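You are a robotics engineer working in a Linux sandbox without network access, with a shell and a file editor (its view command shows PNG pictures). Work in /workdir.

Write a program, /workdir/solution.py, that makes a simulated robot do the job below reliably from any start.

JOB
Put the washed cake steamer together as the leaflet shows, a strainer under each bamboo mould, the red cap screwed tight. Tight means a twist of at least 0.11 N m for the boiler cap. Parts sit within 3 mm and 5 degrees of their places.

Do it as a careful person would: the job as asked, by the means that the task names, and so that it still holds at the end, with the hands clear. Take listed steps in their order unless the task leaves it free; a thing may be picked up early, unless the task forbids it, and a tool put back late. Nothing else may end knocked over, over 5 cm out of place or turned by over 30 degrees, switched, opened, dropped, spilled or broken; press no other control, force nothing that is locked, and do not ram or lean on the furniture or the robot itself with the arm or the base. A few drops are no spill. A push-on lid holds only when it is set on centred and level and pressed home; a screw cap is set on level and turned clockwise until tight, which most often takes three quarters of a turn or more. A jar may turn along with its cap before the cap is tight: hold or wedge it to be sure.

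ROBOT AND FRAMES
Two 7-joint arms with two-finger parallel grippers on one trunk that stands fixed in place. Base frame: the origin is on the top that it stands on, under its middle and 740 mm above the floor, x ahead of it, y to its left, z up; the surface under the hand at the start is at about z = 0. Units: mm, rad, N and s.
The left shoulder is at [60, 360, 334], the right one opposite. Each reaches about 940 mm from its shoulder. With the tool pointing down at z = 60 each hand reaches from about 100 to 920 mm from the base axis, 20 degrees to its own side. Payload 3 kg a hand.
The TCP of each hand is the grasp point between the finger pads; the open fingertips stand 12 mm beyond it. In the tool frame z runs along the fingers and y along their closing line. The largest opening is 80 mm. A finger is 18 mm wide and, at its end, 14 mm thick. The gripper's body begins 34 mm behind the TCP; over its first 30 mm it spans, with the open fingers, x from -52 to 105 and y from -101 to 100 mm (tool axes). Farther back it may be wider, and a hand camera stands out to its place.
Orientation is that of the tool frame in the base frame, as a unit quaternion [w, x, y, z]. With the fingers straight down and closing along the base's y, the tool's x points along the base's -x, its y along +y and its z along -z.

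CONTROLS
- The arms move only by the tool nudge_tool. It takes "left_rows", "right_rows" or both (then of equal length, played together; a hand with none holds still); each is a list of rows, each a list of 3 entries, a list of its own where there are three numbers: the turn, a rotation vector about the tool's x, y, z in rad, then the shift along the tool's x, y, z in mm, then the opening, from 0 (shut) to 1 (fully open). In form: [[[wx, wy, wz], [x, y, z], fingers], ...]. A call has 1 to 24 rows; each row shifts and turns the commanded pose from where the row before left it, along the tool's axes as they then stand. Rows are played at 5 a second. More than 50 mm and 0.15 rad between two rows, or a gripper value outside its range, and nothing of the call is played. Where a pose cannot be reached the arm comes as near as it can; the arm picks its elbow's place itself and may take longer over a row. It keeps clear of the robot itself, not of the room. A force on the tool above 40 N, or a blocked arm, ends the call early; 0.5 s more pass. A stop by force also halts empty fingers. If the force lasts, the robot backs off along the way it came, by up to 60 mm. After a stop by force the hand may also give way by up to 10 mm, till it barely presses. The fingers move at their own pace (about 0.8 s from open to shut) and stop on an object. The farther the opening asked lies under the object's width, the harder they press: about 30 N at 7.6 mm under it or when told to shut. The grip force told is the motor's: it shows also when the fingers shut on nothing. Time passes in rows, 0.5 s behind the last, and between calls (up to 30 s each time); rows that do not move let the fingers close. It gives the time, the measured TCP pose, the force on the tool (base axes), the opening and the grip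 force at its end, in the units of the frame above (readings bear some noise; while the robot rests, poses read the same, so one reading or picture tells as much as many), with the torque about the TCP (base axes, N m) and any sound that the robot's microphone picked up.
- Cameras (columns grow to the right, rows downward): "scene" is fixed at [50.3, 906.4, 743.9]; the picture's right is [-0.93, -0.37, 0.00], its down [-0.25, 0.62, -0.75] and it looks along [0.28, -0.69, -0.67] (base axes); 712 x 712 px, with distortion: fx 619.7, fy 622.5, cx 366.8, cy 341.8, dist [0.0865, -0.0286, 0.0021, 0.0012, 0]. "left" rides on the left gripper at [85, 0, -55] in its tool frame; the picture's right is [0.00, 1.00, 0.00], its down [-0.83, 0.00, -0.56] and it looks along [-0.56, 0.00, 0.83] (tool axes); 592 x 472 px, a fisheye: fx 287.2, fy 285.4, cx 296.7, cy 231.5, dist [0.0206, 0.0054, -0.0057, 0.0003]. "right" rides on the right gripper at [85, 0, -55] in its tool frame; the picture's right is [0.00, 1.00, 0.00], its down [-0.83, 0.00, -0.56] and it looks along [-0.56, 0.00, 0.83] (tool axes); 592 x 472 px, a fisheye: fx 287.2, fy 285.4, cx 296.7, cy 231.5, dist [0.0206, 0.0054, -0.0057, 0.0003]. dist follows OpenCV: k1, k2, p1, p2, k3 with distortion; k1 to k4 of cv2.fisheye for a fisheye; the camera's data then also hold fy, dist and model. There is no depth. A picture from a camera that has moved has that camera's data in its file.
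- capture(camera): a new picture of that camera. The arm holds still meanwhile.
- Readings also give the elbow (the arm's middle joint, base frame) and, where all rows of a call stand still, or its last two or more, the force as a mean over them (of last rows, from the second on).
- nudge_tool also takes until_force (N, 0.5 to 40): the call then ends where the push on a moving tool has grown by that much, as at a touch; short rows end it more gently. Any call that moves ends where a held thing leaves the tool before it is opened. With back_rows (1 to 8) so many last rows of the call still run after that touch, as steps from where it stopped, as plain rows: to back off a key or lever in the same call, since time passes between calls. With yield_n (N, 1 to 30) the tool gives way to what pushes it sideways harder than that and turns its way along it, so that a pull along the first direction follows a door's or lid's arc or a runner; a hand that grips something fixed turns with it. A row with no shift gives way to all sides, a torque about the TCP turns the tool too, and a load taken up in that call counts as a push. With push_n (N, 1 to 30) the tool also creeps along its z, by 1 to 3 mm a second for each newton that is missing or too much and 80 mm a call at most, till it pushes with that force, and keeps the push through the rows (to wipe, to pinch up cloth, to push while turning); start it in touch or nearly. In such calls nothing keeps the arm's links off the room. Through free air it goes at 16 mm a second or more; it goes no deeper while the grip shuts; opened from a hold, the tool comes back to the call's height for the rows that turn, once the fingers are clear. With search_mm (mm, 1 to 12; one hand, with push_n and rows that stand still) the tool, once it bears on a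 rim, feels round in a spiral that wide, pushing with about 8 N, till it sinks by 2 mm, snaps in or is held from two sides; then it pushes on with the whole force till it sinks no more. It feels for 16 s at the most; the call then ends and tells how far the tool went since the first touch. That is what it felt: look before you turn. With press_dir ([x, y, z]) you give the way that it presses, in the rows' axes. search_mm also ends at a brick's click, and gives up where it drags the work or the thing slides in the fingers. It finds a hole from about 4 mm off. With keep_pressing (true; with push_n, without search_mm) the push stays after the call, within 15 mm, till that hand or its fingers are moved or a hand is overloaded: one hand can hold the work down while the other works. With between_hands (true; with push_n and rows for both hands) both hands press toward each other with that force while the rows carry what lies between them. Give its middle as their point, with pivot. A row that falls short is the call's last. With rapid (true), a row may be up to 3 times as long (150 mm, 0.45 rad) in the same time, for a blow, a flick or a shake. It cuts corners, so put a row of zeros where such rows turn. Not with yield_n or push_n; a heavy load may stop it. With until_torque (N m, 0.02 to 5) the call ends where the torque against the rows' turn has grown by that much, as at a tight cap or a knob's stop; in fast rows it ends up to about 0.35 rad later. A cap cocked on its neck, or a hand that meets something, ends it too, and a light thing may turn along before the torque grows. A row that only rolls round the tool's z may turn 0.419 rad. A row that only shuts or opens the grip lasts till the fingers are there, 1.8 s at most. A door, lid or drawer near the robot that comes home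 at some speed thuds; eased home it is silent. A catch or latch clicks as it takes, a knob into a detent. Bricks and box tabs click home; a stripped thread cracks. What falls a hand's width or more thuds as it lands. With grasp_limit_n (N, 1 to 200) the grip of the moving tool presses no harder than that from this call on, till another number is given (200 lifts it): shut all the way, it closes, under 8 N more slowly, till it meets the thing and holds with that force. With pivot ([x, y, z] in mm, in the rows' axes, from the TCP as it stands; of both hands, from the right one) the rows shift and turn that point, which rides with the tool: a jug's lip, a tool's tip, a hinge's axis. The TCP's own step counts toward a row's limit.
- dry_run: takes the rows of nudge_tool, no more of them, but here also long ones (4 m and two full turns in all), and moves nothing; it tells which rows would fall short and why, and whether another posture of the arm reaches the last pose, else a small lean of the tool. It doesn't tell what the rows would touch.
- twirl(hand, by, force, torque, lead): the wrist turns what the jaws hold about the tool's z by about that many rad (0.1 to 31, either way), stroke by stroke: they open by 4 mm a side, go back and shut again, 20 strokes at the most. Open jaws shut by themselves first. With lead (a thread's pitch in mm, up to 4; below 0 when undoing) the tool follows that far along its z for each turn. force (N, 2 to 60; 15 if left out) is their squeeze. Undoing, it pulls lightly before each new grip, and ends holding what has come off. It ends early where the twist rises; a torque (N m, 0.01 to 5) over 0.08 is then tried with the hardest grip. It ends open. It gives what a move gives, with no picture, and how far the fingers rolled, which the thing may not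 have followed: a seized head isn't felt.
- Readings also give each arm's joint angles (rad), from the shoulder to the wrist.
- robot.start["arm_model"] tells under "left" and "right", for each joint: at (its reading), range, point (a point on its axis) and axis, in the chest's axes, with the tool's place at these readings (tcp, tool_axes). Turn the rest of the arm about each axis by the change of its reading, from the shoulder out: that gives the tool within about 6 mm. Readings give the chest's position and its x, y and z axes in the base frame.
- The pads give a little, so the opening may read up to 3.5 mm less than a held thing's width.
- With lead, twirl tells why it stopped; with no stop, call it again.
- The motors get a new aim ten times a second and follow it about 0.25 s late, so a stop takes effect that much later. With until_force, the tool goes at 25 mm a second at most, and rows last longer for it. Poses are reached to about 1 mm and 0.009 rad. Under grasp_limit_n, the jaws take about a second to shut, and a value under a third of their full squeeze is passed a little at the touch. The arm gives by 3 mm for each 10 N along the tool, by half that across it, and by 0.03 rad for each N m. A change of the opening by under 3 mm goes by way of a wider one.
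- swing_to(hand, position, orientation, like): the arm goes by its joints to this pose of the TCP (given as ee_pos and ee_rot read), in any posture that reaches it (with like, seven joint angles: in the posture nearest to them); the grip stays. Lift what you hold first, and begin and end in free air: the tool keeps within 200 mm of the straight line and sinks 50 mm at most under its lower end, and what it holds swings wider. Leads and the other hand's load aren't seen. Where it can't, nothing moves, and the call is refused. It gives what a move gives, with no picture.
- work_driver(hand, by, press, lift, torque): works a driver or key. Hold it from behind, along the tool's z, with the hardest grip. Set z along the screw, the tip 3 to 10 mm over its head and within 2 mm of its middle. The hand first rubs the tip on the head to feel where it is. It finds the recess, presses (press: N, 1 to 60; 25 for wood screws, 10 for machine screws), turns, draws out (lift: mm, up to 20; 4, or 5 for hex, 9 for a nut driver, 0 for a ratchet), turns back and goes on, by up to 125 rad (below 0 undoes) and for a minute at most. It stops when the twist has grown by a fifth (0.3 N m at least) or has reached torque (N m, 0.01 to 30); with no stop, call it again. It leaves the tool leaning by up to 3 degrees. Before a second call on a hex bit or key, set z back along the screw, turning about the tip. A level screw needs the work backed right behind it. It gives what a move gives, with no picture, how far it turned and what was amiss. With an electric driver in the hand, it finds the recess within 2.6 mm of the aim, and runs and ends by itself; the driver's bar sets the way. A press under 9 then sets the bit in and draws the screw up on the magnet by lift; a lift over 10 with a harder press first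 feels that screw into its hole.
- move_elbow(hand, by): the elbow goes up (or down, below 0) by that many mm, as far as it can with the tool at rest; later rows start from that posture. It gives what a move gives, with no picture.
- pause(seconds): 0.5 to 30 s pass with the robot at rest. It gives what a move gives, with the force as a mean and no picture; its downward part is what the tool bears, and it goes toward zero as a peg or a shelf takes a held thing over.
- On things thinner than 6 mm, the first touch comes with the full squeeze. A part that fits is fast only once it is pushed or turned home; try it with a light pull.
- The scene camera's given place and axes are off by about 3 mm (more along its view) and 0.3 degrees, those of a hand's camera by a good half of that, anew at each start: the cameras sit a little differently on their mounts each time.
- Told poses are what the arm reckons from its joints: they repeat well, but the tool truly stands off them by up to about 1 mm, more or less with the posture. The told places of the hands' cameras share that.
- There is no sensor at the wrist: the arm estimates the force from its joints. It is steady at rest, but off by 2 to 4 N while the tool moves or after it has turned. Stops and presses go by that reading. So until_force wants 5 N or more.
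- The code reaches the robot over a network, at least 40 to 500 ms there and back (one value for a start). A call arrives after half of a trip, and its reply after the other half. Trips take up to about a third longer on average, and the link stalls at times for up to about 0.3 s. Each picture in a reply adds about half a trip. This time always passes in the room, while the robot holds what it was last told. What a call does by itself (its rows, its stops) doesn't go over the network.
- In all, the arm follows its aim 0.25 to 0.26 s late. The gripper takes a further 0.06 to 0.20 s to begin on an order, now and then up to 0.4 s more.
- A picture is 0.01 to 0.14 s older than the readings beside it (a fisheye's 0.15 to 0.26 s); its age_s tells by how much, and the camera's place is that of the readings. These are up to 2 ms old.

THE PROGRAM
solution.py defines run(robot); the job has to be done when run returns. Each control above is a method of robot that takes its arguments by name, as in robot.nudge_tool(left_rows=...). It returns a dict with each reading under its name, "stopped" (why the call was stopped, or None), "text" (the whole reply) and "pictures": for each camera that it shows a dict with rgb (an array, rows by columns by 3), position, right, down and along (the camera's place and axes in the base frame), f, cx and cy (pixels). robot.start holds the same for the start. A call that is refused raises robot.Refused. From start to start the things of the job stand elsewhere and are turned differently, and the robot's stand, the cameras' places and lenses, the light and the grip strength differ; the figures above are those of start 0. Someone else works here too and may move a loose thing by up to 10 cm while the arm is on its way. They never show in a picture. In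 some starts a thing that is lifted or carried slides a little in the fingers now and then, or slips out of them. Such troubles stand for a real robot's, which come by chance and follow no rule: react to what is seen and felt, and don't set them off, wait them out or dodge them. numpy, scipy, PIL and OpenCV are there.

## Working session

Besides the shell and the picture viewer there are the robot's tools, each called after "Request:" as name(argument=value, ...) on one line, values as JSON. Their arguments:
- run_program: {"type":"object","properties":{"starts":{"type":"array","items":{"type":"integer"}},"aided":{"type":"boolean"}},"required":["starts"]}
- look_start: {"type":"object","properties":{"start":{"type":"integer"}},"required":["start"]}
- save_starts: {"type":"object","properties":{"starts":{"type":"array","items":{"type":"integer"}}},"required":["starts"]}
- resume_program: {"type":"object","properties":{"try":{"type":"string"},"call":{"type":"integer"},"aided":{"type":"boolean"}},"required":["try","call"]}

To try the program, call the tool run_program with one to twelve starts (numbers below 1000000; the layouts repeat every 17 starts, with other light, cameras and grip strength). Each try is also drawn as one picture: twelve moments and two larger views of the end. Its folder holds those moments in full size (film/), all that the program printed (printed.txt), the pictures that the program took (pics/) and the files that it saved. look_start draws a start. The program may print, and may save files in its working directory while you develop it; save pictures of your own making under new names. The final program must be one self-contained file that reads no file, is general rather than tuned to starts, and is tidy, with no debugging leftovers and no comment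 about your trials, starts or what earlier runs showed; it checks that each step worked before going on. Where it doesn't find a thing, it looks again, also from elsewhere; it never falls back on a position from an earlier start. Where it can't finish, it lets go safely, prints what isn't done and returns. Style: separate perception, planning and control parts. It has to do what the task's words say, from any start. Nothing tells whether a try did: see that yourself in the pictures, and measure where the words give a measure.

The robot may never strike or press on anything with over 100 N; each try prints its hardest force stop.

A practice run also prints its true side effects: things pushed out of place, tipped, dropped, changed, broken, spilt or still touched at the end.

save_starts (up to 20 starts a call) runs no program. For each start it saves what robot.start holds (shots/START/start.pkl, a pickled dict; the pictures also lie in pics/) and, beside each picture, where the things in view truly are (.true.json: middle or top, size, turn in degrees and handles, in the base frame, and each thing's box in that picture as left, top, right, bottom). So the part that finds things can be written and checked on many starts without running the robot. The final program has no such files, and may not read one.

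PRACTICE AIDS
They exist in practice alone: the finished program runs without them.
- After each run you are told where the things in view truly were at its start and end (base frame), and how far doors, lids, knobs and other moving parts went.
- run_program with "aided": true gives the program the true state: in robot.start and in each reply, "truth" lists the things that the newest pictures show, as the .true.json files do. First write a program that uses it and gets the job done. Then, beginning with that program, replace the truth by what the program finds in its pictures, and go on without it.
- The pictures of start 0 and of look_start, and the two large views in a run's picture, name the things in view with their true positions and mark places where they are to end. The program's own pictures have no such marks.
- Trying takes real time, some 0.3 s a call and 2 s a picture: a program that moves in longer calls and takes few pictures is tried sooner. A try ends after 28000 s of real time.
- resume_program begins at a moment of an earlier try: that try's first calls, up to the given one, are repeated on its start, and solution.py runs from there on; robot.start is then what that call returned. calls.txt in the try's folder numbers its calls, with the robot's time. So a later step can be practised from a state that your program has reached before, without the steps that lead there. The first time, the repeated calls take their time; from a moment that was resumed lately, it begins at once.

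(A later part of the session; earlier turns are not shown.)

```bash
cd /workdir; wc -l src/*.py; cat src/00_head.py src/05_things.py src/20_arm.py
```

```text
   130 src/00_head.py
   174 src/05_things.py
   133 src/10_view.py
   133 src/12_shapes.py
    98 src/14_fit.py
    68 src/15_map.py
   237 src/16_sight.py
   115 src/20_arm.py
   505 src/25_plan.py
   135 src/30_hand.py
   462 src/35_job.py
  2190 total
"""Assembles the putu cake steamer: cap, nozzle plate, four strainers, four bamboo moulds.

Units are mm, rad and N, in the robot's base frame. The file has four parts: geometry,
perception (what stands where), planning (postures and paths that touch nothing) and
control (moving, gripping, checking).
"""
import itertools
from dataclasses import dataclass, field, replace
from functools import cache, cached_property

import cv2
import numpy as np
from scipy import ndimage
from scipy.sparse.csgraph import dijkstra
from scipy.spatial.distance import cdist
from scipy.spatial.transform import Rotation

# ======================================================================================
# Geometry
# ======================================================================================

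AHEAD, RIGHT, UP = np.array([(1.0, 0.0, 0.0), (0.0, -1.0, 0.0), (0.0, 0.0, 1.0)])
OTHER = {"left": "right", "right": "left"}


def wrap(angle, period=2 * np.pi):
    return (angle + period / 2) % period - period / 2


def unit(vector):
    return vector / (np.linalg.norm(vector, axis=-1, keepdims=True) + 1e-12)


def turn(rotation_vector):
    return Rotation.from_rotvec(rotation_vector).as_matrix()


def turn_z(angle):
    return turn(angle * UP)


def aligned(axis):
    """The least turn that takes z to the given direction."""
    across = np.cross(UP, unit(axis))
    return turn(unit(across) * np.arctan2(np.linalg.norm(across), unit(axis)[2]))


def pose(position=(0, 0, 0), rotation=np.eye(3)):
    T = np.eye(4)
    T[:3, :3], T[:3, 3] = rotation, position
    return T


def invert(T):
    inverse = np.zeros_like(T)
    inverse[..., :3, :3] = np.swapaxes(T[..., :3, :3], -1, -2)
    inverse[..., :3, 3] = -np.einsum("...ji,...j->...i", T[..., :3, :3], T[..., :3, 3])
    inverse[..., 3, 3] = 1
    return inverse


def carry(T, points):
    """Points given in the frame T (or in each of many frames), in T's parent frame."""
    return np.asarray(points, float) @ np.swapaxes(T[..., :3, :3], -1, -2) + T[..., None, :3, 3]


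def shifted(T, offset):
    moved = np.array(T)
    moved[..., :3, 3] += offset
    return moved


def heading(T):
    return np.arctan2(T[1, 0], T[0, 0])


def lean(T):
    """Angle between the frame's z and the vertical."""
    return np.arccos(np.clip(T[2, 2], -1, 1))


def downward(yaw, pitch=0.0):
    """Tool orientation with the fingers down and closing level; a positive pitch raises the camera."""
    return turn_z(yaw) @ np.diag([-1.0, 1.0, -1.0]) @ turn([0, pitch, 0])


def between(start, end, count):
    """Poses along the straight way from start to end, without the start."""
    spin = Rotation.from_matrix(start[:3, :3].T @ end[:3, :3]).as_rotvec()
    return [pose(start[:3, 3] + s * (end[:3, 3] - start[:3, 3]), start[:3, :3] @ turn(s * spin))
            for s in np.arange(1, count + 1) / count]


def mean_pose(poses):
    poses = np.array(poses)
    return pose(poses[:, :3, 3].mean(0), Rotation.from_matrix(poses[:, :3, :3]).mean().as_matrix())


def separation(a, b):
    """Distance and angle between two poses."""
    return np.linalg.norm(a[:3, 3] - b[:3, 3]), Rotation.from_matrix(a[:3, :3].T @ b[:3, :3]).magnitude()


class Solid:
    """A box (half its length and width) or a cylinder (a radius) between two heights of a frame."""

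    def __init__(self, frame, half, bottom, top, at=(0, 0)):
        self.rotation = frame[:3, :3]
        self.centre = carry(frame, [at[0], at[1], (bottom + top) / 2])[0]
        self.round = np.ndim(half) == 0
        self.half = np.append(half, (top - bottom) / 2)
        self.extent = np.abs(self.rotation) @ np.append(np.ones(2) * half, self.half[-1])

    def distance(self, points):
        p = np.abs((points - self.centre) @ self.rotation)
        beyond = (np.stack([np.hypot(p[:, 0], p[:, 1]), p[:, 2]], 1) if self.round else p) - self.half
        return np.linalg.norm(np.maximum(beyond, 0), axis=1) + np.minimum(beyond.max(1), 0)

    def blocks(self, points, eye):
        """Whether it stands between the points and the eye."""
        ways, to_centre = unit(eye - points), self.centre - points
        along, size = (to_centre * ways).sum(1), np.linalg.norm(self.extent)
        near = np.flatnonzero(np.linalg.norm(to_centre - np.maximum(along, 0)[:, None] * ways, axis=1) < size)
        reach = np.clip(along[near, None] + size * np.linspace(-1, 1, 25), 4, np.linalg.norm(eye - points[near], axis=1)[:, None])
        probes = points[near, None] + reach[..., None] * ways[near, None]
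        blocked = np.zeros(len(points), bool)
        blocked[near] = (self.distance(probes.reshape(-1, 3)).reshape(reach.shape) < 0.5).any(1)
        return blocked



# ======================================================================================
# The things of the job. Each frame has its origin in the middle of the thing's foot.
# ======================================================================================

@dataclass(frozen=True)
class Kind:
    name: str
    radius: float     # where the fingers take it
    height: float
    grip: float       # height of the TCP over its foot
    overlap: float    # how far it goes down over what holds it


CAP = Kind("cap", 18.5, 18.0, 16.0, 5.0)
PLATE = Kind("nozzle plate", 14.0, 44.0, 35.0, 10.0)
STRAINER = Kind("strainer", 16.0, 19.0, 17.0, 15.0)
MOULD = Kind("mould", 22.5, 75.0, 55.0, 19.0)

BOILER_HALF, BOILER_RIM = np.array([134.8, 79.8]), 95.0     # x points from the middle to the neck
OPENING_HALF = np.array([96.8, 76.7])                       # it lies round the plate's seat
NECK, NECK_RADIUS, NECK_BORE = np.array([100.0, 0.0, 113.2]), 13.2, 9.9
CAP_SEAT, CAP_BORE = np.array([100.0, 0.0, 108.5]), 13.5
THREAD_PITCH = 2.5
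PLATE_SEAT = np.array([-35.0, 0.0, 86.5])
PLATE_HALF, PLATE_FACE = np.array([99.9, 80.8]), 10.8
NOZZLES = np.array([(x, y, 26.5) for x in (-58, 58) for y in (-42, 42)])
NOZZLE_RADIUS, NOZZLE_FOOT = 11.7, 13.0
TRAY_HALF, TRAY_FLOOR, TRAY_RIM = np.array([180.0, 160.0]), 4.0, 14.0
LEAFLET_HALF_WIDTH, LEAFLET_LENGTH, LEAFLET_LEAN = 211.0, 304.0, np.radians(30)   # origin under its front edge
COUNTS = {PLATE: 1, MOULD: 4, CAP: 1, STRAINER: 4}


@dataclass(eq=False)
class Thing:
    kind: Kind
    pose: np.ndarray
    fitted: bool = False
    tumbled: bool = False       # whether either of its ends may be the top

    @property
    def middle(self):
        return self.pose[:3, 3] + self.pose[:3, 2] * self.kind.height / 2

    @property
    def quarters(self):
        """0 if it is upright, 1 if it lies on its side, 2 if it is upside down."""
        return round(lean(self.pose) / (np.pi / 2))


def tipped(kind, angle):
    """The pose of a round thing that is tipped about y by an angle and rests on the origin, its middle over it."""
    rotation = turn([0, angle, 0])
    height = abs(np.cos(angle)) * kind.height / 2 + abs(np.sin(angle)) * kind.radius
    return pose(height * UP - rotation[:, 2] * kind.height / 2, rotation)


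def settled(thing, ground):
    """The pose in which a thing comes to rest on level ground."""
    axis = thing.pose[:3, 2]
    direction = np.arctan2(axis[1], axis[0]) if thing.quarters == 1 else heading(thing.pose)
    return pose([*thing.middle[:2], ground], turn_z(direction)) @ tipped(thing.kind, thing.quarters * np.pi / 2)


def end_for_end(thing):
    return thing.pose @ pose(thing.kind.height * UP, turn([np.pi, 0, 0]))


def foot_toward(thing, point):
    """A round thing's pose, with the end that is nearer to a point taken as its foot."""
    return end_for_end(thing) if (point - thing.middle) @ thing.pose[:3, 2] > 0 else thing.pose


def solids_of(thing):
    if thing.kind is not PLATE:
        return [Solid(thing.pose, thing.kind.radius, 0, thing.kind.height)]
    return ([Solid(thing.pose, PLATE_HALF, 0, PLATE_FACE), Solid(thing.pose, PLATE.radius, 0, PLATE.height)]
            + [Solid(thing.pose, NOZZLE_RADIUS, 0, nozzle[2], nozzle) for nozzle in NOZZLES])


def mast_solids(camera):
    """The stand between the arms. Its pole leans back, and toward the fixed camera where it carries that."""
    foot = np.array([0.0, 0.0, 107.0])
    tips = [np.array([-170.0, 0.0, 900.0])]
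    if np.hypot(*camera[:2]) < 350:
        tips.append(camera - [130, 0, 150])
    solids = [Solid(pose(), 49, 0, 68), Solid(pose(), 32, 68, 88), Solid(pose(), (97, 25), 87, 108, (-24, 0)),
              Solid(pose(camera), 70, -70, 70)]
    for tip in tips:
        pole = pose(foot, aligned(tip - foot))
        solids += [Solid(pole, 22, 0, 150), Solid(pole, 40, 150, 400), Solid(pole, 65, 400, 1000)]
    return solids


def wall_at(direction, distance):
    """The frame of a wall that stands across a level direction: on its foot, with x into it."""
    return pose(direction * distance, turn_z(np.arctan2(direction[1], direction[0])))


def wall_beyond(direction, balls):
    """The nearest that a wall could be, given some balls that are known to be free."""
    return wall_at(direction, (balls[:, :3] @ direction + balls[:, 3]).max() + 25)


@dataclass
class Scene:
    """What is known of the room. Its things are those whose places are known."""
    fixed_camera: np.ndarray
    shoulders: list
    boiler: np.ndarray = None
    leaflet: np.ndarray = None
    trays: list = field(default_factory=list)
    walls: list = field(default_factory=list)      # the one to the right and the one ahead
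    things: list = field(default_factory=list)
    surveyed: bool = False
    disturbed: bool = False                        # whether something may have fallen over

    def loose(self, kind):
        return [thing for thing in self.things if thing.kind is kind and not thing.fitted]

    def missing(self, kind):
        return COUNTS[kind] - sum(thing.kind is kind for thing in self.things)

    def on_boiler(self, point):
        return self.boiler is not None and (np.abs(carry(invert(self.boiler), point)[0, :2]) < BOILER_HALF).all()

    def ground(self, point):
        """Height of the table, the tray or the boiler's top at a point."""
        if self.on_boiler(point):
            return PLATE_SEAT[2] + PLATE_FACE
        on_tray = any((np.abs(carry(invert(tray), point)[0, :2]) < TRAY_HALF).all() for tray in self.trays)
        return TRAY_FLOOR if on_tray else 0.0

    def move_boiler(self, to):
        for thing in self.things:
            if thing.fitted:
                thing.pose = to @ invert(self.boiler) @ thing.pose
        self.boiler = to

    def fixtures(self):
        solids = mast_solids(self.fixed_camera)
        if self.leaflet is not None:
            sheet = self.leaflet @ pose(rotation=turn([0, LEAFLET_LEAN, 0]))
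            solids.append(Solid(sheet, (60, LEAFLET_HALF_WIDTH + 4), 0, LEAFLET_LENGTH + 6, (57, 0)))
        return solids

    def boiler_solids(self):
        return [Solid(self.boiler, BOILER_HALF, 0, BOILER_RIM), Solid(self.boiler, NECK_RADIUS, 0, NECK[2], NECK)]

    def thing_solids(self, *without):
        return [solid for thing in self.things if thing not in without for solid in solids_of(thing)]


HAND_CAMERA = np.array([85.0, 0.0, -55.0])
FULL_OPENING = 80.0
FINGER_BALLS = 16


def hand_balls(width):
    """Balls (x, y, z, radius) that cover the gripper, in the tool frame; the fingers come last."""
    balls = [(x, y, -44, 10) for x in (-10.5, 10.5) for y in np.linspace(-91, 91, 14)]
    balls += [(0, y, -62, 22) for y in np.linspace(-80, 80, 9)]
    balls += [(0, y, -86, 31 - abs(y) / 10) for y in np.linspace(-78, 78, 7)]
    balls += [(0, y, -108, 16) for y in (-88, -60, 60, 88)]
    balls += [(-46, y, z, 7) for y in (-10, 10) for z in (-50, -59, -68, -77)] + [(-34, y, -51, 7) for y in (-10, 10)]
    balls += [(x, y, z, 8.5) for x, z in ((86, -64), (96, -57), (103, -67), (93, -74)) for y in (-6, 6)]
    balls += [(72, 0, -76, 7), (58, 0, -82, 7), (44, 0, -88, 7)]
    for side in (-1, 1):
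        y = width / 2
        balls += [(x, side * (y + 7), z, 7) for x in (-2.5, 2.5) for z in (5, -2)]
        balls += [(0, side * (y + out), z, 10.5) for out, z in ((10, -10), (14, -17), (17, -23), (17, -30))]
    return np.array(balls, float)


# ======================================================================================
# Planning: the arms
# ======================================================================================

class Arm:
    """Kinematics and bulk of one arm. Joint angles are in the arm's own convention, see from_reading."""

    LINKS = ((0, 0, 0), (0, 0, -1), (0, 316, 1), (82.5, 0, 1), (-82.5, 384, -1), (0, 0, 1), (88, 0, 1))
    TOOL_LENGTH = 207.0
    CONVENTION = {"left": ((-1, 1, -1, -1, -1, -1, -1), -1), "right": ((1, 1, 1, -1, 1, -1, 1), 1)}
    # link, x, y, z, radius; link 0 is the fixed foot
    BALLS = np.array([
        (0, 0, 0, -310, 74), (0, 0, 0, -240, 62), (0, -50, 38, -300, 62), (0, -50, -38, -300, 62),
        (0, -105, 38, -295, 60), (0, -105, -38, -295, 60),
        (1, 0, 0, -190, 60), (1, 0, -10, -140, 60), (1, 0, -45, -80, 58), (1, 0, -70, 0, 58), (1, 0, -25, 0, 60),
        (2, 0, 0, 25, 60), (2, 0, 0, 70, 58), (2, 0, -80, 45, 58), (2, 0, -135, 10, 60), (2, 0, -185, 0, 60),
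        (3, 0, 0, -100, 60), (3, 20, 15, -55, 56), (3, 82, 60, 0, 54), (3, 82, 20, 0, 54),
        (4, 0, 0, 20, 54), (4, 0, 0, 60, 54), (4, -55, 55, 25, 54), (4, -82, 100, 0, 58),
        (5, 0, 0, -225, 58), (5, 0, 35, -185, 48), (5, 0, 68, -140, 36), (5, 0, 82, -100, 34), (5, 0, 86, -60, 34),
        (5, 0, 78, 0, 50), (5, 0, 35, 0, 50),
        (6, 0, 0, 5, 50), (6, 45, 5, 5, 48), (6, 88, 35, 0, 48), (6, 88, -10, 0, 48),
        (7, 0, 0, 75, 46), (7, 35, 35, 82, 28), (7, 52, 52, 84, 20)], float)

    def __init__(self, side, model, chest):
        sign, mirror = self.CONVENTION[side]
        self.side = side
        self.sign = np.array(sign, float)
        self.zero = np.array([0, 0, 0, 0, 0, np.pi, mirror * np.pi / 4])
        self.shoulder = np.array(model["point"][0], float) + chest
        self.tool = pose([0, 0, self.TOOL_LENGTH], turn_z(mirror * 0.75 * np.pi))
        self.low, self.high = np.sort(self.from_reading(np.array(model["range"]).T), axis=0)
        self.high[5] = np.pi        # a loaded arm does not swing through the stretched wrist
        self.link, self.radii = self.BALLS[:, 0].astype(int), self.BALLS[:, 4]
        sideways = np.isin(self.link, (2, 4, 6))[:, None]
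        self.centres = self.BALLS[:, 1:4] * np.where(sideways, [1, 1, mirror], [1, mirror, 1])

    def from_reading(self, angles):
        return self.sign * np.asarray(angles, float) + self.zero

    def to_reading(self, q):
        return (q - self.zero) * self.sign

    def step(self, index, angle):
        offset, length, twist = self.LINKS[index]
        c, s, flat = np.cos(angle), np.sin(angle), 1 - abs(twist)
        T = np.zeros(np.shape(angle) + (4, 4))
        T[..., 0, 0], T[..., 0, 1], T[..., 0, 3] = c, -s, offset
        T[..., 1, 0], T[..., 1, 1], T[..., 1, 2], T[..., 1, 3] = s * flat, c * flat, -twist, -twist * length
        T[..., 2, 0], T[..., 2, 1], T[..., 2, 2], T[..., 2, 3] = s * twist, c * twist, flat, flat * length
        T[..., 3, 3] = 1
        return T

    def frames(self, q):
        """The foot, the seven links and the tool, for any array of postures."""
        q = np.asarray(q, float)
        chain = [np.broadcast_to(pose(self.shoulder), q.shape[:-1] + (4, 4))]
        for index in range(7):
            chain.append(chain[-1] @ self.step(index, q[..., index]))
        return np.stack(chain + [chain[-1] @ self.tool], axis=-3)

    def tool_pose(self, q):
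        return self.frames(q)[..., 8, :, :]

    def ball_centres(self, frames):
        at = frames[..., self.link, :3, :]
        return np.einsum("...ij,...j->...i", at[..., :3], self.centres) + at[..., 3]

    def slack(self, q):
        """Angle from each posture to its nearest joint limit."""
        return np.minimum(q - self.low, self.high - q).min(-1)

    def postures(self, targets, samples):
        """All postures that reach each of some tool poses, with the last joint sampled: target numbers, postures."""
        number = np.repeat(np.arange(len(targets)), samples)
        q7 = np.tile(np.linspace(self.low[6], self.high[6], samples), len(targets))
        wrist = targets[number] @ invert(self.tool) @ invert(self.step(6, q7))
        to_shoulder = np.einsum("nji,nj->ni", wrist[:, :3, :3], self.shoulder - wrist[:, :3, 3])
        offset, upper, lower = self.LINKS[3][0], self.LINKS[2][1], self.LINKS[4][1]
        a, b = np.hypot(offset, upper), np.hypot(offset, lower)
        with np.errstate(invalid="ignore"):
            inner = np.arccos((a * a + b * b - (to_shoulder ** 2).sum(1)) / (2 * a * b))
            q4 = inner + np.arctan2(upper, offset) + np.arctan2(lower, offset) - 2 * np.pi
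            across = offset - offset * np.cos(q4) - upper * np.sin(q4)
            along = offset * np.sin(q4) - upper * np.cos(q4) - lower
            first = np.arcsin(to_shoulder[:, 2] / across)
        found = []
        for q5 in (first, wrap(np.pi - first)):
            q6 = np.arctan2(along, across * np.cos(q5)) - np.arctan2(to_shoulder[:, 1], to_shoulder[:, 0])
            q6 = wrap(q6 - 1.87) + 1.87
            R = (wrist @ invert(self.step(3, q4) @ self.step(4, q5) @ self.step(5, q6)))[:, :3, :3]
            for flip in (1, -1):
                q1 = np.arctan2(flip * R[:, 1, 2], flip * R[:, 0, 2])
                q2 = flip * np.arccos(np.clip(R[:, 2, 2], -1, 1))
                q3 = np.arctan2(flip * R[:, 2, 1], -flip * R[:, 2, 0])
                found.append(np.stack([q1, q2, q3, q4, q5, q6, q7], 1))
        found = np.concatenate(found)
        valid = self.slack(np.nan_to_num(found, nan=np.inf)) > 0
        return np.tile(number, 4)[valid], found[valid]

    def track(self, q, targets):
        """Postures along a list of tool poses, with the least joint motion; and how far they fall short (mm)."""
        path, short = [], 0.0
        for target in targets:
            for _ in range(3):
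                frames = self.frames(q)
                axes, points, tool = frames[..., 1:8, :3, 2], frames[..., 1:8, :3, 3], frames[..., 8, :, :]
                J = np.concatenate([np.cross(axes, tool[..., None, :3, 3] - points), 300 * axes], -1)
                spin = 0.5 * np.cross(tool[..., :3, :3], target[..., :3, :3], axis=-2).sum(-1)
                error = np.concatenate([target[..., :3, 3] - tool[..., :3, 3], 300 * spin], -1)
                gain = np.linalg.solve(np.swapaxes(J, -1, -2) @ J + 25 * np.eye(6), error[..., None])
                q = np.clip(q + (J @ gain)[..., 0], self.low, self.high)
            short = np.maximum(short, np.linalg.norm(error, axis=-1))
            path.append(q)
        return np.stack(path, -2), short
```

```bash
cd /workdir; cat src/25_plan.py
```

```text
# ======================================================================================
# Planning: free space and ways through it
# ======================================================================================

def solids_in(scene, without=None):
    """Everything that the arms must not touch. Till the table has been surveyed, all that could stand on it."""
    solids = scene.fixtures() + [Solid(wall, (500, 2000), -1000, 2000, (500, 0)) for wall in scene.walls]
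    if not scene.surveyed:
        return solids + [Solid(pose(), (330, 900), 0, 125, (470, 0)), Solid(pose(), (130, 900), 0, 275, (700, 0))]
    for tray, side in itertools.product(scene.trays, (-1, 1)):
        solids += [Solid(tray, (3, TRAY_HALF[1]), 0, TRAY_RIM, (side * (TRAY_HALF[0] - 3), 0)),
                   Solid(tray, (TRAY_HALF[0], 3), 0, TRAY_RIM, (0, side * (TRAY_HALF[1] - 3)))]
    return solids + scene.boiler_solids() + scene.thing_solids(without)


def load_balls(kind, grasp):
    """Balls that cover a held thing, in the tool frame; grasp is the tool's pose in the thing's frame."""
    if kind is PLATE:
        centres, radius = list(itertools.product(np.linspace(-88, 88, 7), np.linspace(-69, 69, 6), [12])), 19
    else:
        count = int(np.ceil(kind.height / 25))
        centres, radius = [(0, 0, (k + 0.5) * kind.height / count) for k in range(count)], kind.radius + 2
    return np.column_stack([carry(invert(grasp), centres), np.full(len(centres), radius)])


def bulk(arm, q):
    """Balls that cover a whole arm, in the base frame."""
    frames = arm.frames(q)
    hand = np.array([(0, -62, -62, 56), (0, 62, -62, 56), (0, 0, -62, 58), (85, 0, -68, 35), (0, -35, -5, 35),
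                     (0, 35, -5, 35)], float)
    return np.vstack([np.column_stack([arm.ball_centres(frames), arm.radii]),
                      np.column_stack([carry(frames[8], hand[:, :3]), hand[:, 3]])])


@dataclass(frozen=True)
class Margins:
    arm: float       # what the links, the gripper's body and the fingers or the load keep from things
    body: float
    finger: float
    floor: float     # the height that they all keep
    robot: float     # what they keep from the robot beyond what its own control demands


TRAVEL = Margins(18, 20, 18, 85, 11)
HOVER = Margins(16, 14, 12, 0, 0)
WORK = Margins(14, 4.5, 2, -20, 0)
SEATING = Margins(14, 4.5, -15, -20, 0)     # over a seat the fingers are free by design, and close to its face


class Space:
    """The room that one arm has, with its fingers at some width and perhaps a load, among solids and the other arm.

    A room of zero means that the margins are just kept. The load also stays out of the solids in no_load_in.
    """

    AMPLE = 25.0
    OWN_GAP, OTHER_GAP, FOOT_RADIUS, FOOT_HEIGHT = 21.0, 36.0, 104.0, 165.0    # the control halts an arm at these

    def __init__(self, arm, solids, other, width, margins, load=None, no_load_in=()):
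        self.arm, self.solids, self.other, self.margins, self.no_load_in = arm, solids, other, margins, no_load_in
        self.feet = [Solid(pose(arm.shoulder * [1, side, 0]), self.FOOT_RADIUS, 0, self.FOOT_HEIGHT) for side in (1, -1)]
        hand = hand_balls(width)
        self.tool_balls = hand if load is None else np.vstack([hand, load])
        self.body, self.hand, self.load = slice(len(hand) - FINGER_BALLS), slice(len(hand)), slice(len(hand), None)
        self.tool_reach = self.tool_balls[:, 3] + margins.finger
        self.tool_reach[self.body] += margins.body - margins.finger

    def room_among(self, centres, reach, solids):
        """Least free distance between each set of balls and some solids."""
        points, reaches = centres.reshape(-1, 3), np.tile(reach, len(centres))
        room = np.full(len(points), self.AMPLE)
        watch = reach.max() + self.AMPLE
        low, high = points.min(0) - watch, points.max(0) + watch
        for solid in solids:
            if (solid.centre + solid.extent > low).all() and (solid.centre - solid.extent < high).all():
                near = np.flatnonzero(np.abs(points[:, 2] - solid.centre[2]) < solid.extent[2] + watch)
                near = near[(np.abs(points[near, :2] - solid.centre[:2]) < solid.extent[:2] + watch).all(1)]
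                room[near] = np.minimum(room[near], solid.distance(points[near]) - reaches[near])
        return room.reshape(len(centres), -1).min(1)

    def room_from_other_arm(self, centres, radii):
        points, reach = centres.reshape(-1, 3), radii + self.OTHER_GAP + self.margins.robot
        watch = self.other[:, 3:] + reach.max() + self.AMPLE
        near = self.other[((self.other[:, :3] + watch > points.min(0)) & (self.other[:, :3] - watch < points.max(0))).all(1)]
        if not len(near):
            return self.AMPLE
        return ((cdist(points, near[:, :3]) - near[:, 3]).min(1).reshape(len(centres), -1) - reach).min(1)

    def room_of_tool(self, poses):
        centres, radii = carry(poses, self.tool_balls[:, :3]), self.tool_balls[:, 3]
        room = np.minimum(self.room_among(centres, self.tool_reach, self.solids), self.room_from_other_arm(centres, radii))
        room = np.minimum(room, self.room_among(centres[:, self.hand], radii[self.hand] + self.margins.robot, self.feet))
        room = np.minimum(room, (centres[:, self.body, 2] - self.tool_reach[self.body]).min(1) - TRAY_FLOOR)
        if self.no_load_in:
            room = np.minimum(room, self.room_among(centres[:, self.load], self.tool_reach[self.load], self.no_load_in))
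        return np.minimum(room, (centres[..., 2] - radii).min(1) - self.margins.floor)

    def room_of_arm(self, frames):
        """The room of the links, and that between the far end of the arm and its own near end."""
        arm, margins = self.arm, self.margins
        centres = arm.ball_centres(frames)
        moving, radii = centres[:, arm.link > 1], arm.radii[arm.link > 1]
        room = np.minimum(self.room_among(moving, radii + margins.arm, self.solids), self.room_from_other_arm(moving, radii))
        room = np.minimum(room, self.room_among(moving, radii + margins.robot, self.feet))
        room = np.minimum(room, (moving[..., 2] - radii).min(1) - max(margins.floor, TRAY_RIM + margins.arm))
        tool = self.tool_balls[::2]
        for balls, radii, near_end in ((carry(frames[:, 8], tool[:, :3]), tool[:, 3], (arm.link > 0) & (arm.link <= 4)),
                                       (centres[:, arm.link >= 5], arm.radii[arm.link >= 5], arm.link <= 2)):
            own = centres[:, near_end]
            squares = ((balls ** 2).sum(-1)[:, :, None] + (own ** 2).sum(-1)[:, None]
                       - 2 * balls @ np.swapaxes(own, 1, 2))
            gaps = np.sqrt(np.maximum(squares, 0)) - radii[:, None] - arm.radii[near_end]
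            room = np.minimum(room, gaps.min((1, 2)) - self.OWN_GAP - margins.robot)
        return room

    def room(self, q):
        frames = self.arm.frames(q)
        return np.minimum(self.room_of_tool(frames[:, 8]), self.room_of_arm(frames))


JOINT_WEIGHT = np.array([1.0, 1.0, 0.8, 0.8, 0.5, 0.5, 0.25])


def effort(a, b):
    return np.linalg.norm((a - b) * JOINT_WEIGHT, axis=-1)


def joint_line(a, b):
    return a + np.linspace(0, 1, int(effort(a, b) / 0.02) + 3)[:, None] * (b - a)


def swings_along(arm, a, b):
    """Cuts a joint move into pieces in which the tool keeps near the straight line, as swing_to wants it."""
    tools = arm.tool_pose(joint_line(a, b))
    straight = np.array([tools[0], *between(tools[0], tools[-1], len(tools) - 1)])
    tilts, strays = np.linalg.norm((tools - straight)[:, :3, 2:], axis=1).max(0)
    sinks = straight[:, 2, 3].min() - tools[:, 2, 3].min()
    if strays < 130 and tilts < 0.25 and sinks < 25:
        return [b]
    return swings_along(arm, a, (a + b) / 2) + swings_along(arm, (a + b) / 2, b)


def find_way(space, start, goal, rng, upright=None, most_lean=np.pi):
    """Postures to swing through from start to goal, by a lazily checked road map; None if there is no way.

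    upright is the load's axis in the tool frame, which may lean by most_lean at the most.
    """
    arm = space.arm
    end_rooms = np.minimum(space.room(np.array([start, goal])), 0) - 1

    def free(q):
        needed = np.minimum(0, np.minimum(end_rooms[0] + 100 * effort(q, start), end_rooms[1] + 100 * effort(q, goal)))
        level = True if upright is None else arm.tool_pose(q)[:, 2, :3] @ upright > np.cos(most_lean)
        return (space.room(q) >= needed) & level

    def raised(q):
        return arm.track(q, [shifted(arm.tool_pose(q), rise * UP) for rise in (40, 80, 130, 190, 260)])[0]

    def levelled(q):
        if upright is None:
            return q
        tools = arm.tool_pose(q)
        tools[:, :3, :3] = turn(np.cross(tools[:, :3, :3] @ upright, UP)) @ tools[:, :3, :3]
        return arm.track(q, [tools])[0][:, 0]

    anchors = np.vstack([start, goal, raised(start), raised(goal)])
    for spread in (0.0, 0.2, 0.3, 0.3, 0.45, 0.6, 0.8, 1.2):
        ends = anchors[rng.integers(len(anchors), size=(2, 160))]
        fresh = ends[0] + rng.random((160, 1)) * (ends[1] - ends[0]) + rng.normal(0, spread, (160, 7))
        fresh = np.clip(levelled(np.clip(fresh, arm.low, arm.high)), arm.low + 0.1, arm.high - 0.1)
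        nodes = np.vstack([anchors, fresh[free(fresh)][:40 if spread else 0]])
        cost = effort(nodes[:, None], nodes[None]) + 0.3
        cost[2:][arm.slack(nodes[2:]) < 0.03] = np.inf
        known = {}
        for _ in range(200):
            length, before = dijkstra(cost, indices=0, return_predecessors=True)
            if not np.isfinite(length[1]):
                break
            route = [1]
            while route[0] != 0:
                route.insert(0, before[route[0]])
            for i, j in zip(route, route[1:]):
                if (i, j) not in known:
                    line = joint_line(nodes[i], nodes[j])
                    known[i, j] = free(line[2::6]).all() and free(line).all()
                if not known[i, j]:
                    cost[i, j] = cost[j, i] = np.inf
                    break
            else:
                return [q for i, j in zip(route, route[1:]) for q in swings_along(arm, nodes[i], nodes[j])]
    return None


# ======================================================================================
# Planning: grasps
# ======================================================================================

FINGER_GAP = 6.5
JOINT_SLACK = 0.07
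YAWS = np.radians(np.arange(0, 360, 7.5))


def is_endwise(grasp):
    """Whether the fingers shut on a thing's ends."""
    return abs(grasp[2, 1]) > 0.7


def span(kind, grasp):
    return kind.height if is_endwise(grasp) else 2 * kind.radius


def opening_for(kind, grasp=pose()):
    return min(span(kind, grasp) + (4 if kind is PLATE else 2) * FINGER_GAP, FULL_OPENING)


def awkwardness(arm, q):
    """A cost for postures near joint limits, with a low or flung-out elbow or a twisted shoulder."""
    return (0.12 / np.maximum(arm.slack(q), 0.02) + 0.15 * np.abs(q[..., 2]) + 0.1 * np.abs(q[..., 4])
            + 0.6 * np.maximum(np.abs(q[..., 1]) - 0.9, 0) + 0.5 * np.maximum(np.abs(q[..., 0]) - 1.7, 0))


def tightness(room):
    return 10 / (np.maximum(room, 0) + 2.5)


@dataclass
class Approach:
    """A way to work: swing to the posture at the first pose, go across to the second and straight down to the third."""
    side: str
    posture: np.ndarray
    poses: np.ndarray
    cost: float
    choice: int                     # the number of its target
    grip: "Grip" = None


def first_free(space, poses, directions, distances):
    """Each pose shifted along its direction by the least of the distances that frees the tool; nan if none does."""
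    freed = np.full_like(poses, np.nan)
    for distance in distances:
        waiting = np.flatnonzero(np.isnan(freed[:, 0, 0]) & np.isfinite(poses[:, 0, 0]))
        if len(waiting):
            tried = shifted(poses, distance * directions)[waiting]
            free = space.room_of_tool(tried) > 1
            freed[waiting[free]] = tried[free]
    return freed


def away_from_posts(arm, poses):
    """The level shifts that bring tool poses to an easy distance from the stand and the arms' feet."""
    posts, easy = np.array([arm.shoulder, arm.shoulder * [1, -1, 1], np.zeros(3)]), np.array([235.0, 235.0, 170.0])
    outward = (poses[:, None, :3, 3] - posts) * [1, 1, 0]
    return (unit(outward) * np.maximum(easy - np.linalg.norm(outward, axis=2), 0)[..., None]).sum(1)


def ways_in(hover, travel, targets, aside, seating):
    """The three poses of the approaches to tool poses, and the numbers of the targets that they belong to.

    Beside a post the last leg may slant, in the plane between the fingers. The first pose lies away from the posts,
    and by aside away from the camera's side.
    """
    ahead = unit(np.cross(targets[:, :3, 1], -UP) * [1, 1, 0])
    outward = (away_from_posts(hover.arm, targets) * ahead).sum(1)
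    slanting = np.flatnonzero((np.abs(outward) > 35) & (not seating))
    slants = UP + np.sign(outward[slanting, None]) * ahead[slanting]
    for rise in (10, 22, 36) if len(slanting) else ():
        slants[hover.room_of_tool(shifted(targets[slanting], rise * np.nan_to_num(slants))) < -10] = np.nan
    slanting, slants = slanting[np.isfinite(slants[:, 0])], slants[np.isfinite(slants[:, 0])]
    number = np.append(np.arange(len(targets)), slanting)
    above = first_free(hover, targets[number], np.vstack([np.tile(UP, (len(targets), 1)), slants]),
                       (60 if seating else 45) + np.array([0, 20, 45, 70, 100, 140]))
    first = shifted(above, away_from_posts(hover.arm, above) - aside * ahead[number])
    first = first_free(travel, first, UP, (0, 20, 40, 60, 85, 120))
    found = np.isfinite(first[:, 0, 0])
    return np.stack([first, above, targets[number]], 1)[found], number[found]


def approaches(work, hover, travel, targets, aside=0.0):
    """The best approaches to each of some tool poses."""
    if not len(targets):
        return []
    arm, tool_room = work.arm, work.room_of_tool(targets)
    choice = np.flatnonzero(tool_room > 0)
    corners, number = ways_in(hover, travel, targets[choice], aside, work.margins is SEATING)
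    choice = choice[number]
    if not len(choice):
        return []
    number, q = arm.postures(corners[:, 2], 48)
    number, q = number[arm.slack(q) > JOINT_SLACK], q[arm.slack(q) > JOINT_SLACK]
    if not len(q):
        return []
    room = np.minimum(tool_room[choice[number]], work.room_of_arm(arm.frames(q)))
    order = np.argsort(awkwardness(arm, q) + tightness(room))
    order = order[room[order] > 0]
    if not len(order):
        return []
    best = np.concatenate([order[number[order] == index][:16:3] for index in np.unique(number)])
    choice, corners, q, room = choice[number[best]], corners[number[best]], q[best], room[best]
    steps = [corners[:, k] + share * (corners[:, k - 1] - corners[:, k]) for k in (2, 1) for share in (0.25, 0.5, 0.75, 1)]
    path, short = arm.track(q, steps)
    room = np.minimum(room, work.room(path[:, :4].reshape(-1, 7)).reshape(len(q), -1).min(1))
    path = np.concatenate([q[:, None], path], 1)
    bustle = np.abs(np.diff(path, axis=1)).sum(1).max(1)
    good = np.flatnonzero((room > 0) & (short < 1) & (arm.slack(path).min(1) > JOINT_SLACK) & (bustle < 1.5))
    for space, index in ((travel, 8), (hover, 7), (hover, 6), (hover, 5)):
        good = good[space.room(path[good, index]) > 0] if len(good) else good
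    slant = np.linalg.norm(unit(corners[:, 1, :3, 3] - corners[:, 2, :3, 3])[:, :2], axis=1)
    cost = tightness(room) + awkwardness(arm, path).max(1) + bustle + 0.4 * slant
    return [Approach(arm.side, path[k, -1], corners[k], cost[k], choice[k]) for k in good]


@dataclass
class Grip:
    grasp: np.ndarray       # the tool's pose in the frame of the thing that it holds
    tools: np.ndarray       # the tool's poses in that frame from which the fingers may shut on it
    stance: np.ndarray      # the thing's pose over its seat when it is let go
    cost: float


def spun(grasp, angles):
    """A pose turned about its parent's z by each of the angles."""
    return np.array([pose(rotation=turn_z(angle)) for angle in angles]) @ grasp


def upright_grips(kind):
    """Leaning, off-centre and shallow grips are second best."""
    if kind is PLATE:
        styles = itertools.product((0, 10, -10, 20, 30), [0], [0])
    else:
        styles = itertools.product((0, 8, -8, 16, -16, -23, -29, 24, 32, 39, 46, 51), (0, -5, 5), (0, 4))
    for pitch, ahead, higher in styles:
        grasp = pose([ahead, 0, kind.grip + higher], downward(0, np.radians(pitch)))
        yield Grip(grasp, spun(grasp, YAWS), pose(), max(0.035 * pitch, -0.05 * pitch) + 0.14 * abs(ahead) + 0.15 * higher)


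def fallen_grips(thing):
    """Grips that turn a fallen thing by about a quarter, as the hand leans one way to take it and the other to let go.

    As a last choice a lying thing is only carried to where there is room for that, by its sides or by its ends.
    The fingers may meet a lying thing askew.
    """
    kind, lying = thing.kind, thing.quarters == 1
    spin = pose(rotation=turn_z(heading(invert(thing.pose) @ settled(thing, 0)) * lying))
    level = (spin @ invert(tipped(kind, thing.quarters * np.pi / 2)))[:3, :3]       # the ground's axes in its frame
    least = 80 if kind is MOULD else 58 if lying else 75
    pitches = (-48, -42, -29, -23, -16, -8, 0, 24, 32, 39, 46, 51, 61, 69)
    styles = [(first, np.pi * (second > first), abs(first - second), (kind.grip if lying else -1) * UP)
              for first, second in itertools.permutations(pitches, 2) if least <= abs(first - second) < 90]
    if lying:
        pitches, middle = (0, -16, -29, 16, 32, 46), kind.height / 2 * UP
        points = [middle, middle - 18 * UP, middle + 18 * UP] if kind is MOULD else [middle]
        styles += itertools.product(pitches, (0, np.pi), [0], points)
        styles += itertools.product(pitches, (np.pi / 2, -np.pi / 2), [0], [middle + (kind.radius - 7) * level[:, 2]])
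    for pitch, yaw, angle, point in styles:
        grasp, pivot = pose(point, level @ downward(yaw, np.radians(pitch))), pose(point, level)
        stance = tipped(kind, thing.quarters * np.pi / 2 - np.radians(angle)) @ invert(spin)
        cost = 0.06 * (90 - angle) + 0.02 * abs(pitch) + 3 * is_endwise(grasp)
        yield Grip(grasp, pivot @ spun(invert(pivot) @ grasp, [0] if lying else YAWS), stance, cost)
        if lying and opening_for(kind, grasp) < FULL_OPENING:
            yield Grip(grasp, pivot @ spun(invert(pivot) @ grasp, (-0.3, -0.15, 0.15, 0.3)), stance, cost + 2)


def turns_on_seat(kind, stance):
    """The angles by which a thing may be turned on its seat. One that stays lying points about along the seat's x."""
    if kind is PLATE:
        return np.array([0, np.pi])
    return YAWS[np.abs(wrap(YAWS)) < 0.6] if abs(stance[2, 2]) < 0.01 else YAWS


class Planner:
    """Chooses arms, grasps and ways in the scene as it is known."""

    def __init__(self, scene, arms):
        self.scene, self.arms = scene, arms
        self.rng = np.random.default_rng(0)
        self.rest = {side: self.resting_posture(arm) for side, arm in arms.items()}

    @staticmethod
    def resting_posture(arm):
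        """Upright over the arm's own foot, where it is least in the other one's way."""
        _, postures = arm.postures(pose(arm.shoulder + [320, 0, 266], downward(0, 0.5))[None], 200)
        return postures[np.argmin(np.abs(postures[:, [0, 2]]).sum(1))]

    def space(self, side, width, margins, thing=None, grasp=None, other_posture=None):
        """The space of one arm beside the other at rest. A thing with a grasp is carried; one without is worked on."""
        other = self.arms[OTHER[side]]
        other_bulk = bulk(other, self.rest[other.side] if other_posture is None else other_posture)
        load = None if grasp is None else load_balls(thing.kind, grasp)
        no_load_in = []
        if load is not None and thing.kind is CAP:
            no_load_in = [Solid(self.scene.boiler, (95, BOILER_HALF[1] - 5), 0, 2000, (-45, 0))]
        return Space(self.arms[side], solids_in(self.scene, thing), other_bulk, width, margins, load, no_load_in)

    def spaces(self, side, margins, thing, grasp):
        """The spaces for the three legs of an approach to where a thing is gripped or set down."""
        width = opening_for(thing.kind, grasp)
        return (self.space(side, width, margins, thing), self.space(side, width, HOVER, thing, grasp),
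                self.space(side, width, TRAVEL, thing, grasp))

    def places(self, side, thing, grasp, seat, angles, stance):
        """Approaches that bring a thing, held by that grasp, to a stance on its seat, turned by any of the angles."""
        aside = 0 if thing.kind is PLATE else 25 + 45 * max(grasp[2, 0], 0)
        return approaches(*self.spaces(side, SEATING, thing, grasp), seat @ spun(stance @ grasp, angles), aside)

    def pick(self, thing, seat, postures, avoid=()):
        """The best approach to grip a thing such that the same arm can then set it on the seat; None if none."""
        best, best_cost = None, np.inf
        work = cache(lambda side, width: self.space(side, width, WORK, thing))
        grips = sorted(fallen_grips(thing) if thing.quarters else upright_grips(thing.kind), key=lambda grip: grip.cost)
        least_rest = 0.9        # what any approach costs besides its grip and its tightness
        for grip, side in itertools.product(grips, self.arms):
            if grip.cost + tightness(Space.AMPLE) + least_rest > best_cost:
                break
            targets = thing.pose @ grip.tools
            room = work(side, opening_for(thing.kind, grip.grasp)).room_of_tool(targets)
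            worth = np.flatnonzero((room > 0) & (grip.cost + tightness(room) + least_rest < best_cost))
            picks = approaches(*self.spaces(side, WORK, thing, grip.grasp), targets[worth])
            picks = [way for way in picks if grip.cost + way.cost < best_cost
                     and not any(side == s and effort(way.posture, q) < 0.4 for s, q in avoid)]
            angles = YAWS if thing.kind is PLATE else turns_on_seat(thing.kind, grip.stance)[::2]
            places = picks and self.places(side, thing, grip.grasp, seat, angles, grip.stance)
            if not places:
                continue
            starts, ends = (np.array([way.posture for way in ways]) for ways in (picks, places))
            onward = 0.2 * effort(starts[:, None], ends[None]) + 0.4 * np.array([way.cost for way in places])
            if thing.kind is PLATE:
                mismatch = YAWS[[worth[way.choice] for way in picks], None] - YAWS[[way.choice for way in places]]
                onward[np.abs(wrap(mismatch, np.pi)) > 0.01] = np.inf
            cost = grip.cost + np.array([way.cost for way in picks]) + 0.12 * effort(starts, postures[side])
            cost += onward.min(1) - 0.4
            if cost.min() < best_cost:
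                best, best_cost = replace(picks[cost.argmin()], grip=grip), cost.min()
                if thing.quarters == 2:
                    best.grip = replace(grip, stance=grip.stance @ grip.grasp @ invert(grip.tools[worth[best.choice]]))
        return best

    def place(self, side, thing, grasp, seat, posture, stance):
        """Approaches that set a held thing on its seat, the best first."""
        ways = self.places(side, thing, grasp, seat, turns_on_seat(thing.kind, stance), stance)
        return sorted(ways, key=lambda way: way.cost + 0.3 * effort(way.posture, posture))

    def hindrance(self, thing, seat, postures):
        """A loose neighbour without which the thing could be gripped, or None."""
        everything = self.scene.things
        distance = {other: np.linalg.norm(other.pose[:2, 3] - thing.pose[:2, 3]) for other in everything
                    if other is not thing and not other.fitted and other.kind is not PLATE}
        try:
            for other in sorted(distance, key=distance.get)[:3]:
                self.scene.things = [each for each in everything if each is not other]
                if distance[other] < 250 and self.pick(thing, seat, postures):
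                    return other
        finally:
            self.scene.things = everything
        return None

    def free_spots(self, thing, away_from=None):
        """Some places where a small thing can stand with room all round, in easy reach; with x where a hand can lean best."""
        x, y = np.meshgrid(np.arange(250, 480, 10.0), np.arange(-520, 521, 10.0))
        points = np.column_stack([x.ravel(), y.ravel(), np.full(x.size, 10.0)])
        room = np.full(len(points), 110.0)
        for solid in solids_in(self.scene, thing):
            room = np.minimum(room, solid.distance(points) * (2.2 if solid.half[-1] < TRAY_RIM else 1))
        if away_from is not None:
            room = np.minimum(room, 0.5 * np.linalg.norm(points[:, :2] - away_from.pose[:2, 3], axis=1))
        on_tray = np.array([self.scene.ground(point) for point in points]) > 0
        worth = room + 30 * on_tray - 0.15 * np.abs(points[:, 0] - 390) - 0.05 * np.abs(points[:, 1] - thing.pose[1, 3])
        for _ in range(4):
            best = worth.argmax()
            x, y, _ = points[best]
            worth[np.linalg.norm(points - points[best], axis=1) < 90] = -np.inf
            if room[best] > thing.kind.height / 2 + 15:
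                spots = shifted(spun(pose(), YAWS[::2]), [x, y, self.scene.ground(points[best])])
                space = self.space("left" if y > 0 else "right", FULL_OPENING, HOVER, thing)
                yield spots[sum(space.room_of_tool(spots @ pose(40 * UP, downward(0, pitch))) for pitch in (0.8, 0.4, -0.4)).argmax()]

    def screwing(self, cap, postures):
        """The best approach to the cap from straight above."""
        grasp = pose([0, 0, CAP.grip], downward(0))
        targets = shifted(spun(grasp, YAWS), cap.pose[:3, 3])
        ways = [way for side in self.arms for way in approaches(*self.spaces(side, SEATING, cap, grasp), targets)]
        return min(ways, default=None, key=lambda way: way.cost + 0.3 * effort(way.posture, postures[way.side]))

    def lookouts(self, point, height, postures, sides=("left", "right"), yaws=YAWS[::4]):
        """Arms and postures that hold a camera over a point, looking down; the best first."""
        found = []
        for side in sides:
            arm, space = self.arms[side], self.space(side, 80, TRAVEL)
            tools = np.array([pose(np.append(point[:2], height), downward(yaw, pitch)) @ pose(-HAND_CAMERA)
                              for yaw in yaws for pitch in (0.6, 0.3)])
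            number, q = arm.postures(tools, 48)
            if len(q):
                room = space.room(q)
                cost = (awkwardness(arm, q) + tightness(room) + 0.3 * effort(q, postures[side]) + 0.7 * (number % 2)
                        + np.where((room > 0) & (arm.slack(q) > 0.08), 0, np.inf))
                found += [(cost[k], side, q[k]) for k in np.argsort(cost)[:20:5] if np.isfinite(cost[k])]
        return [(side, q) for _, side, q in sorted(found, key=lambda entry: entry[0])]

    def can_follow(self, side, posture, poses, width, thing, margins=WORK):
        """Whether the arm gets straight through these poses with nearly all of its margins left."""
        arm = self.arms[side]
        corners = [arm.tool_pose(posture), *poses]
        path, short = arm.track(posture, [step for a, b in zip(corners, corners[1:]) for step in between(a, b, 5)])
        return short < 1.5 and self.space(side, width, margins, thing).room(path).min() > -1.5
```

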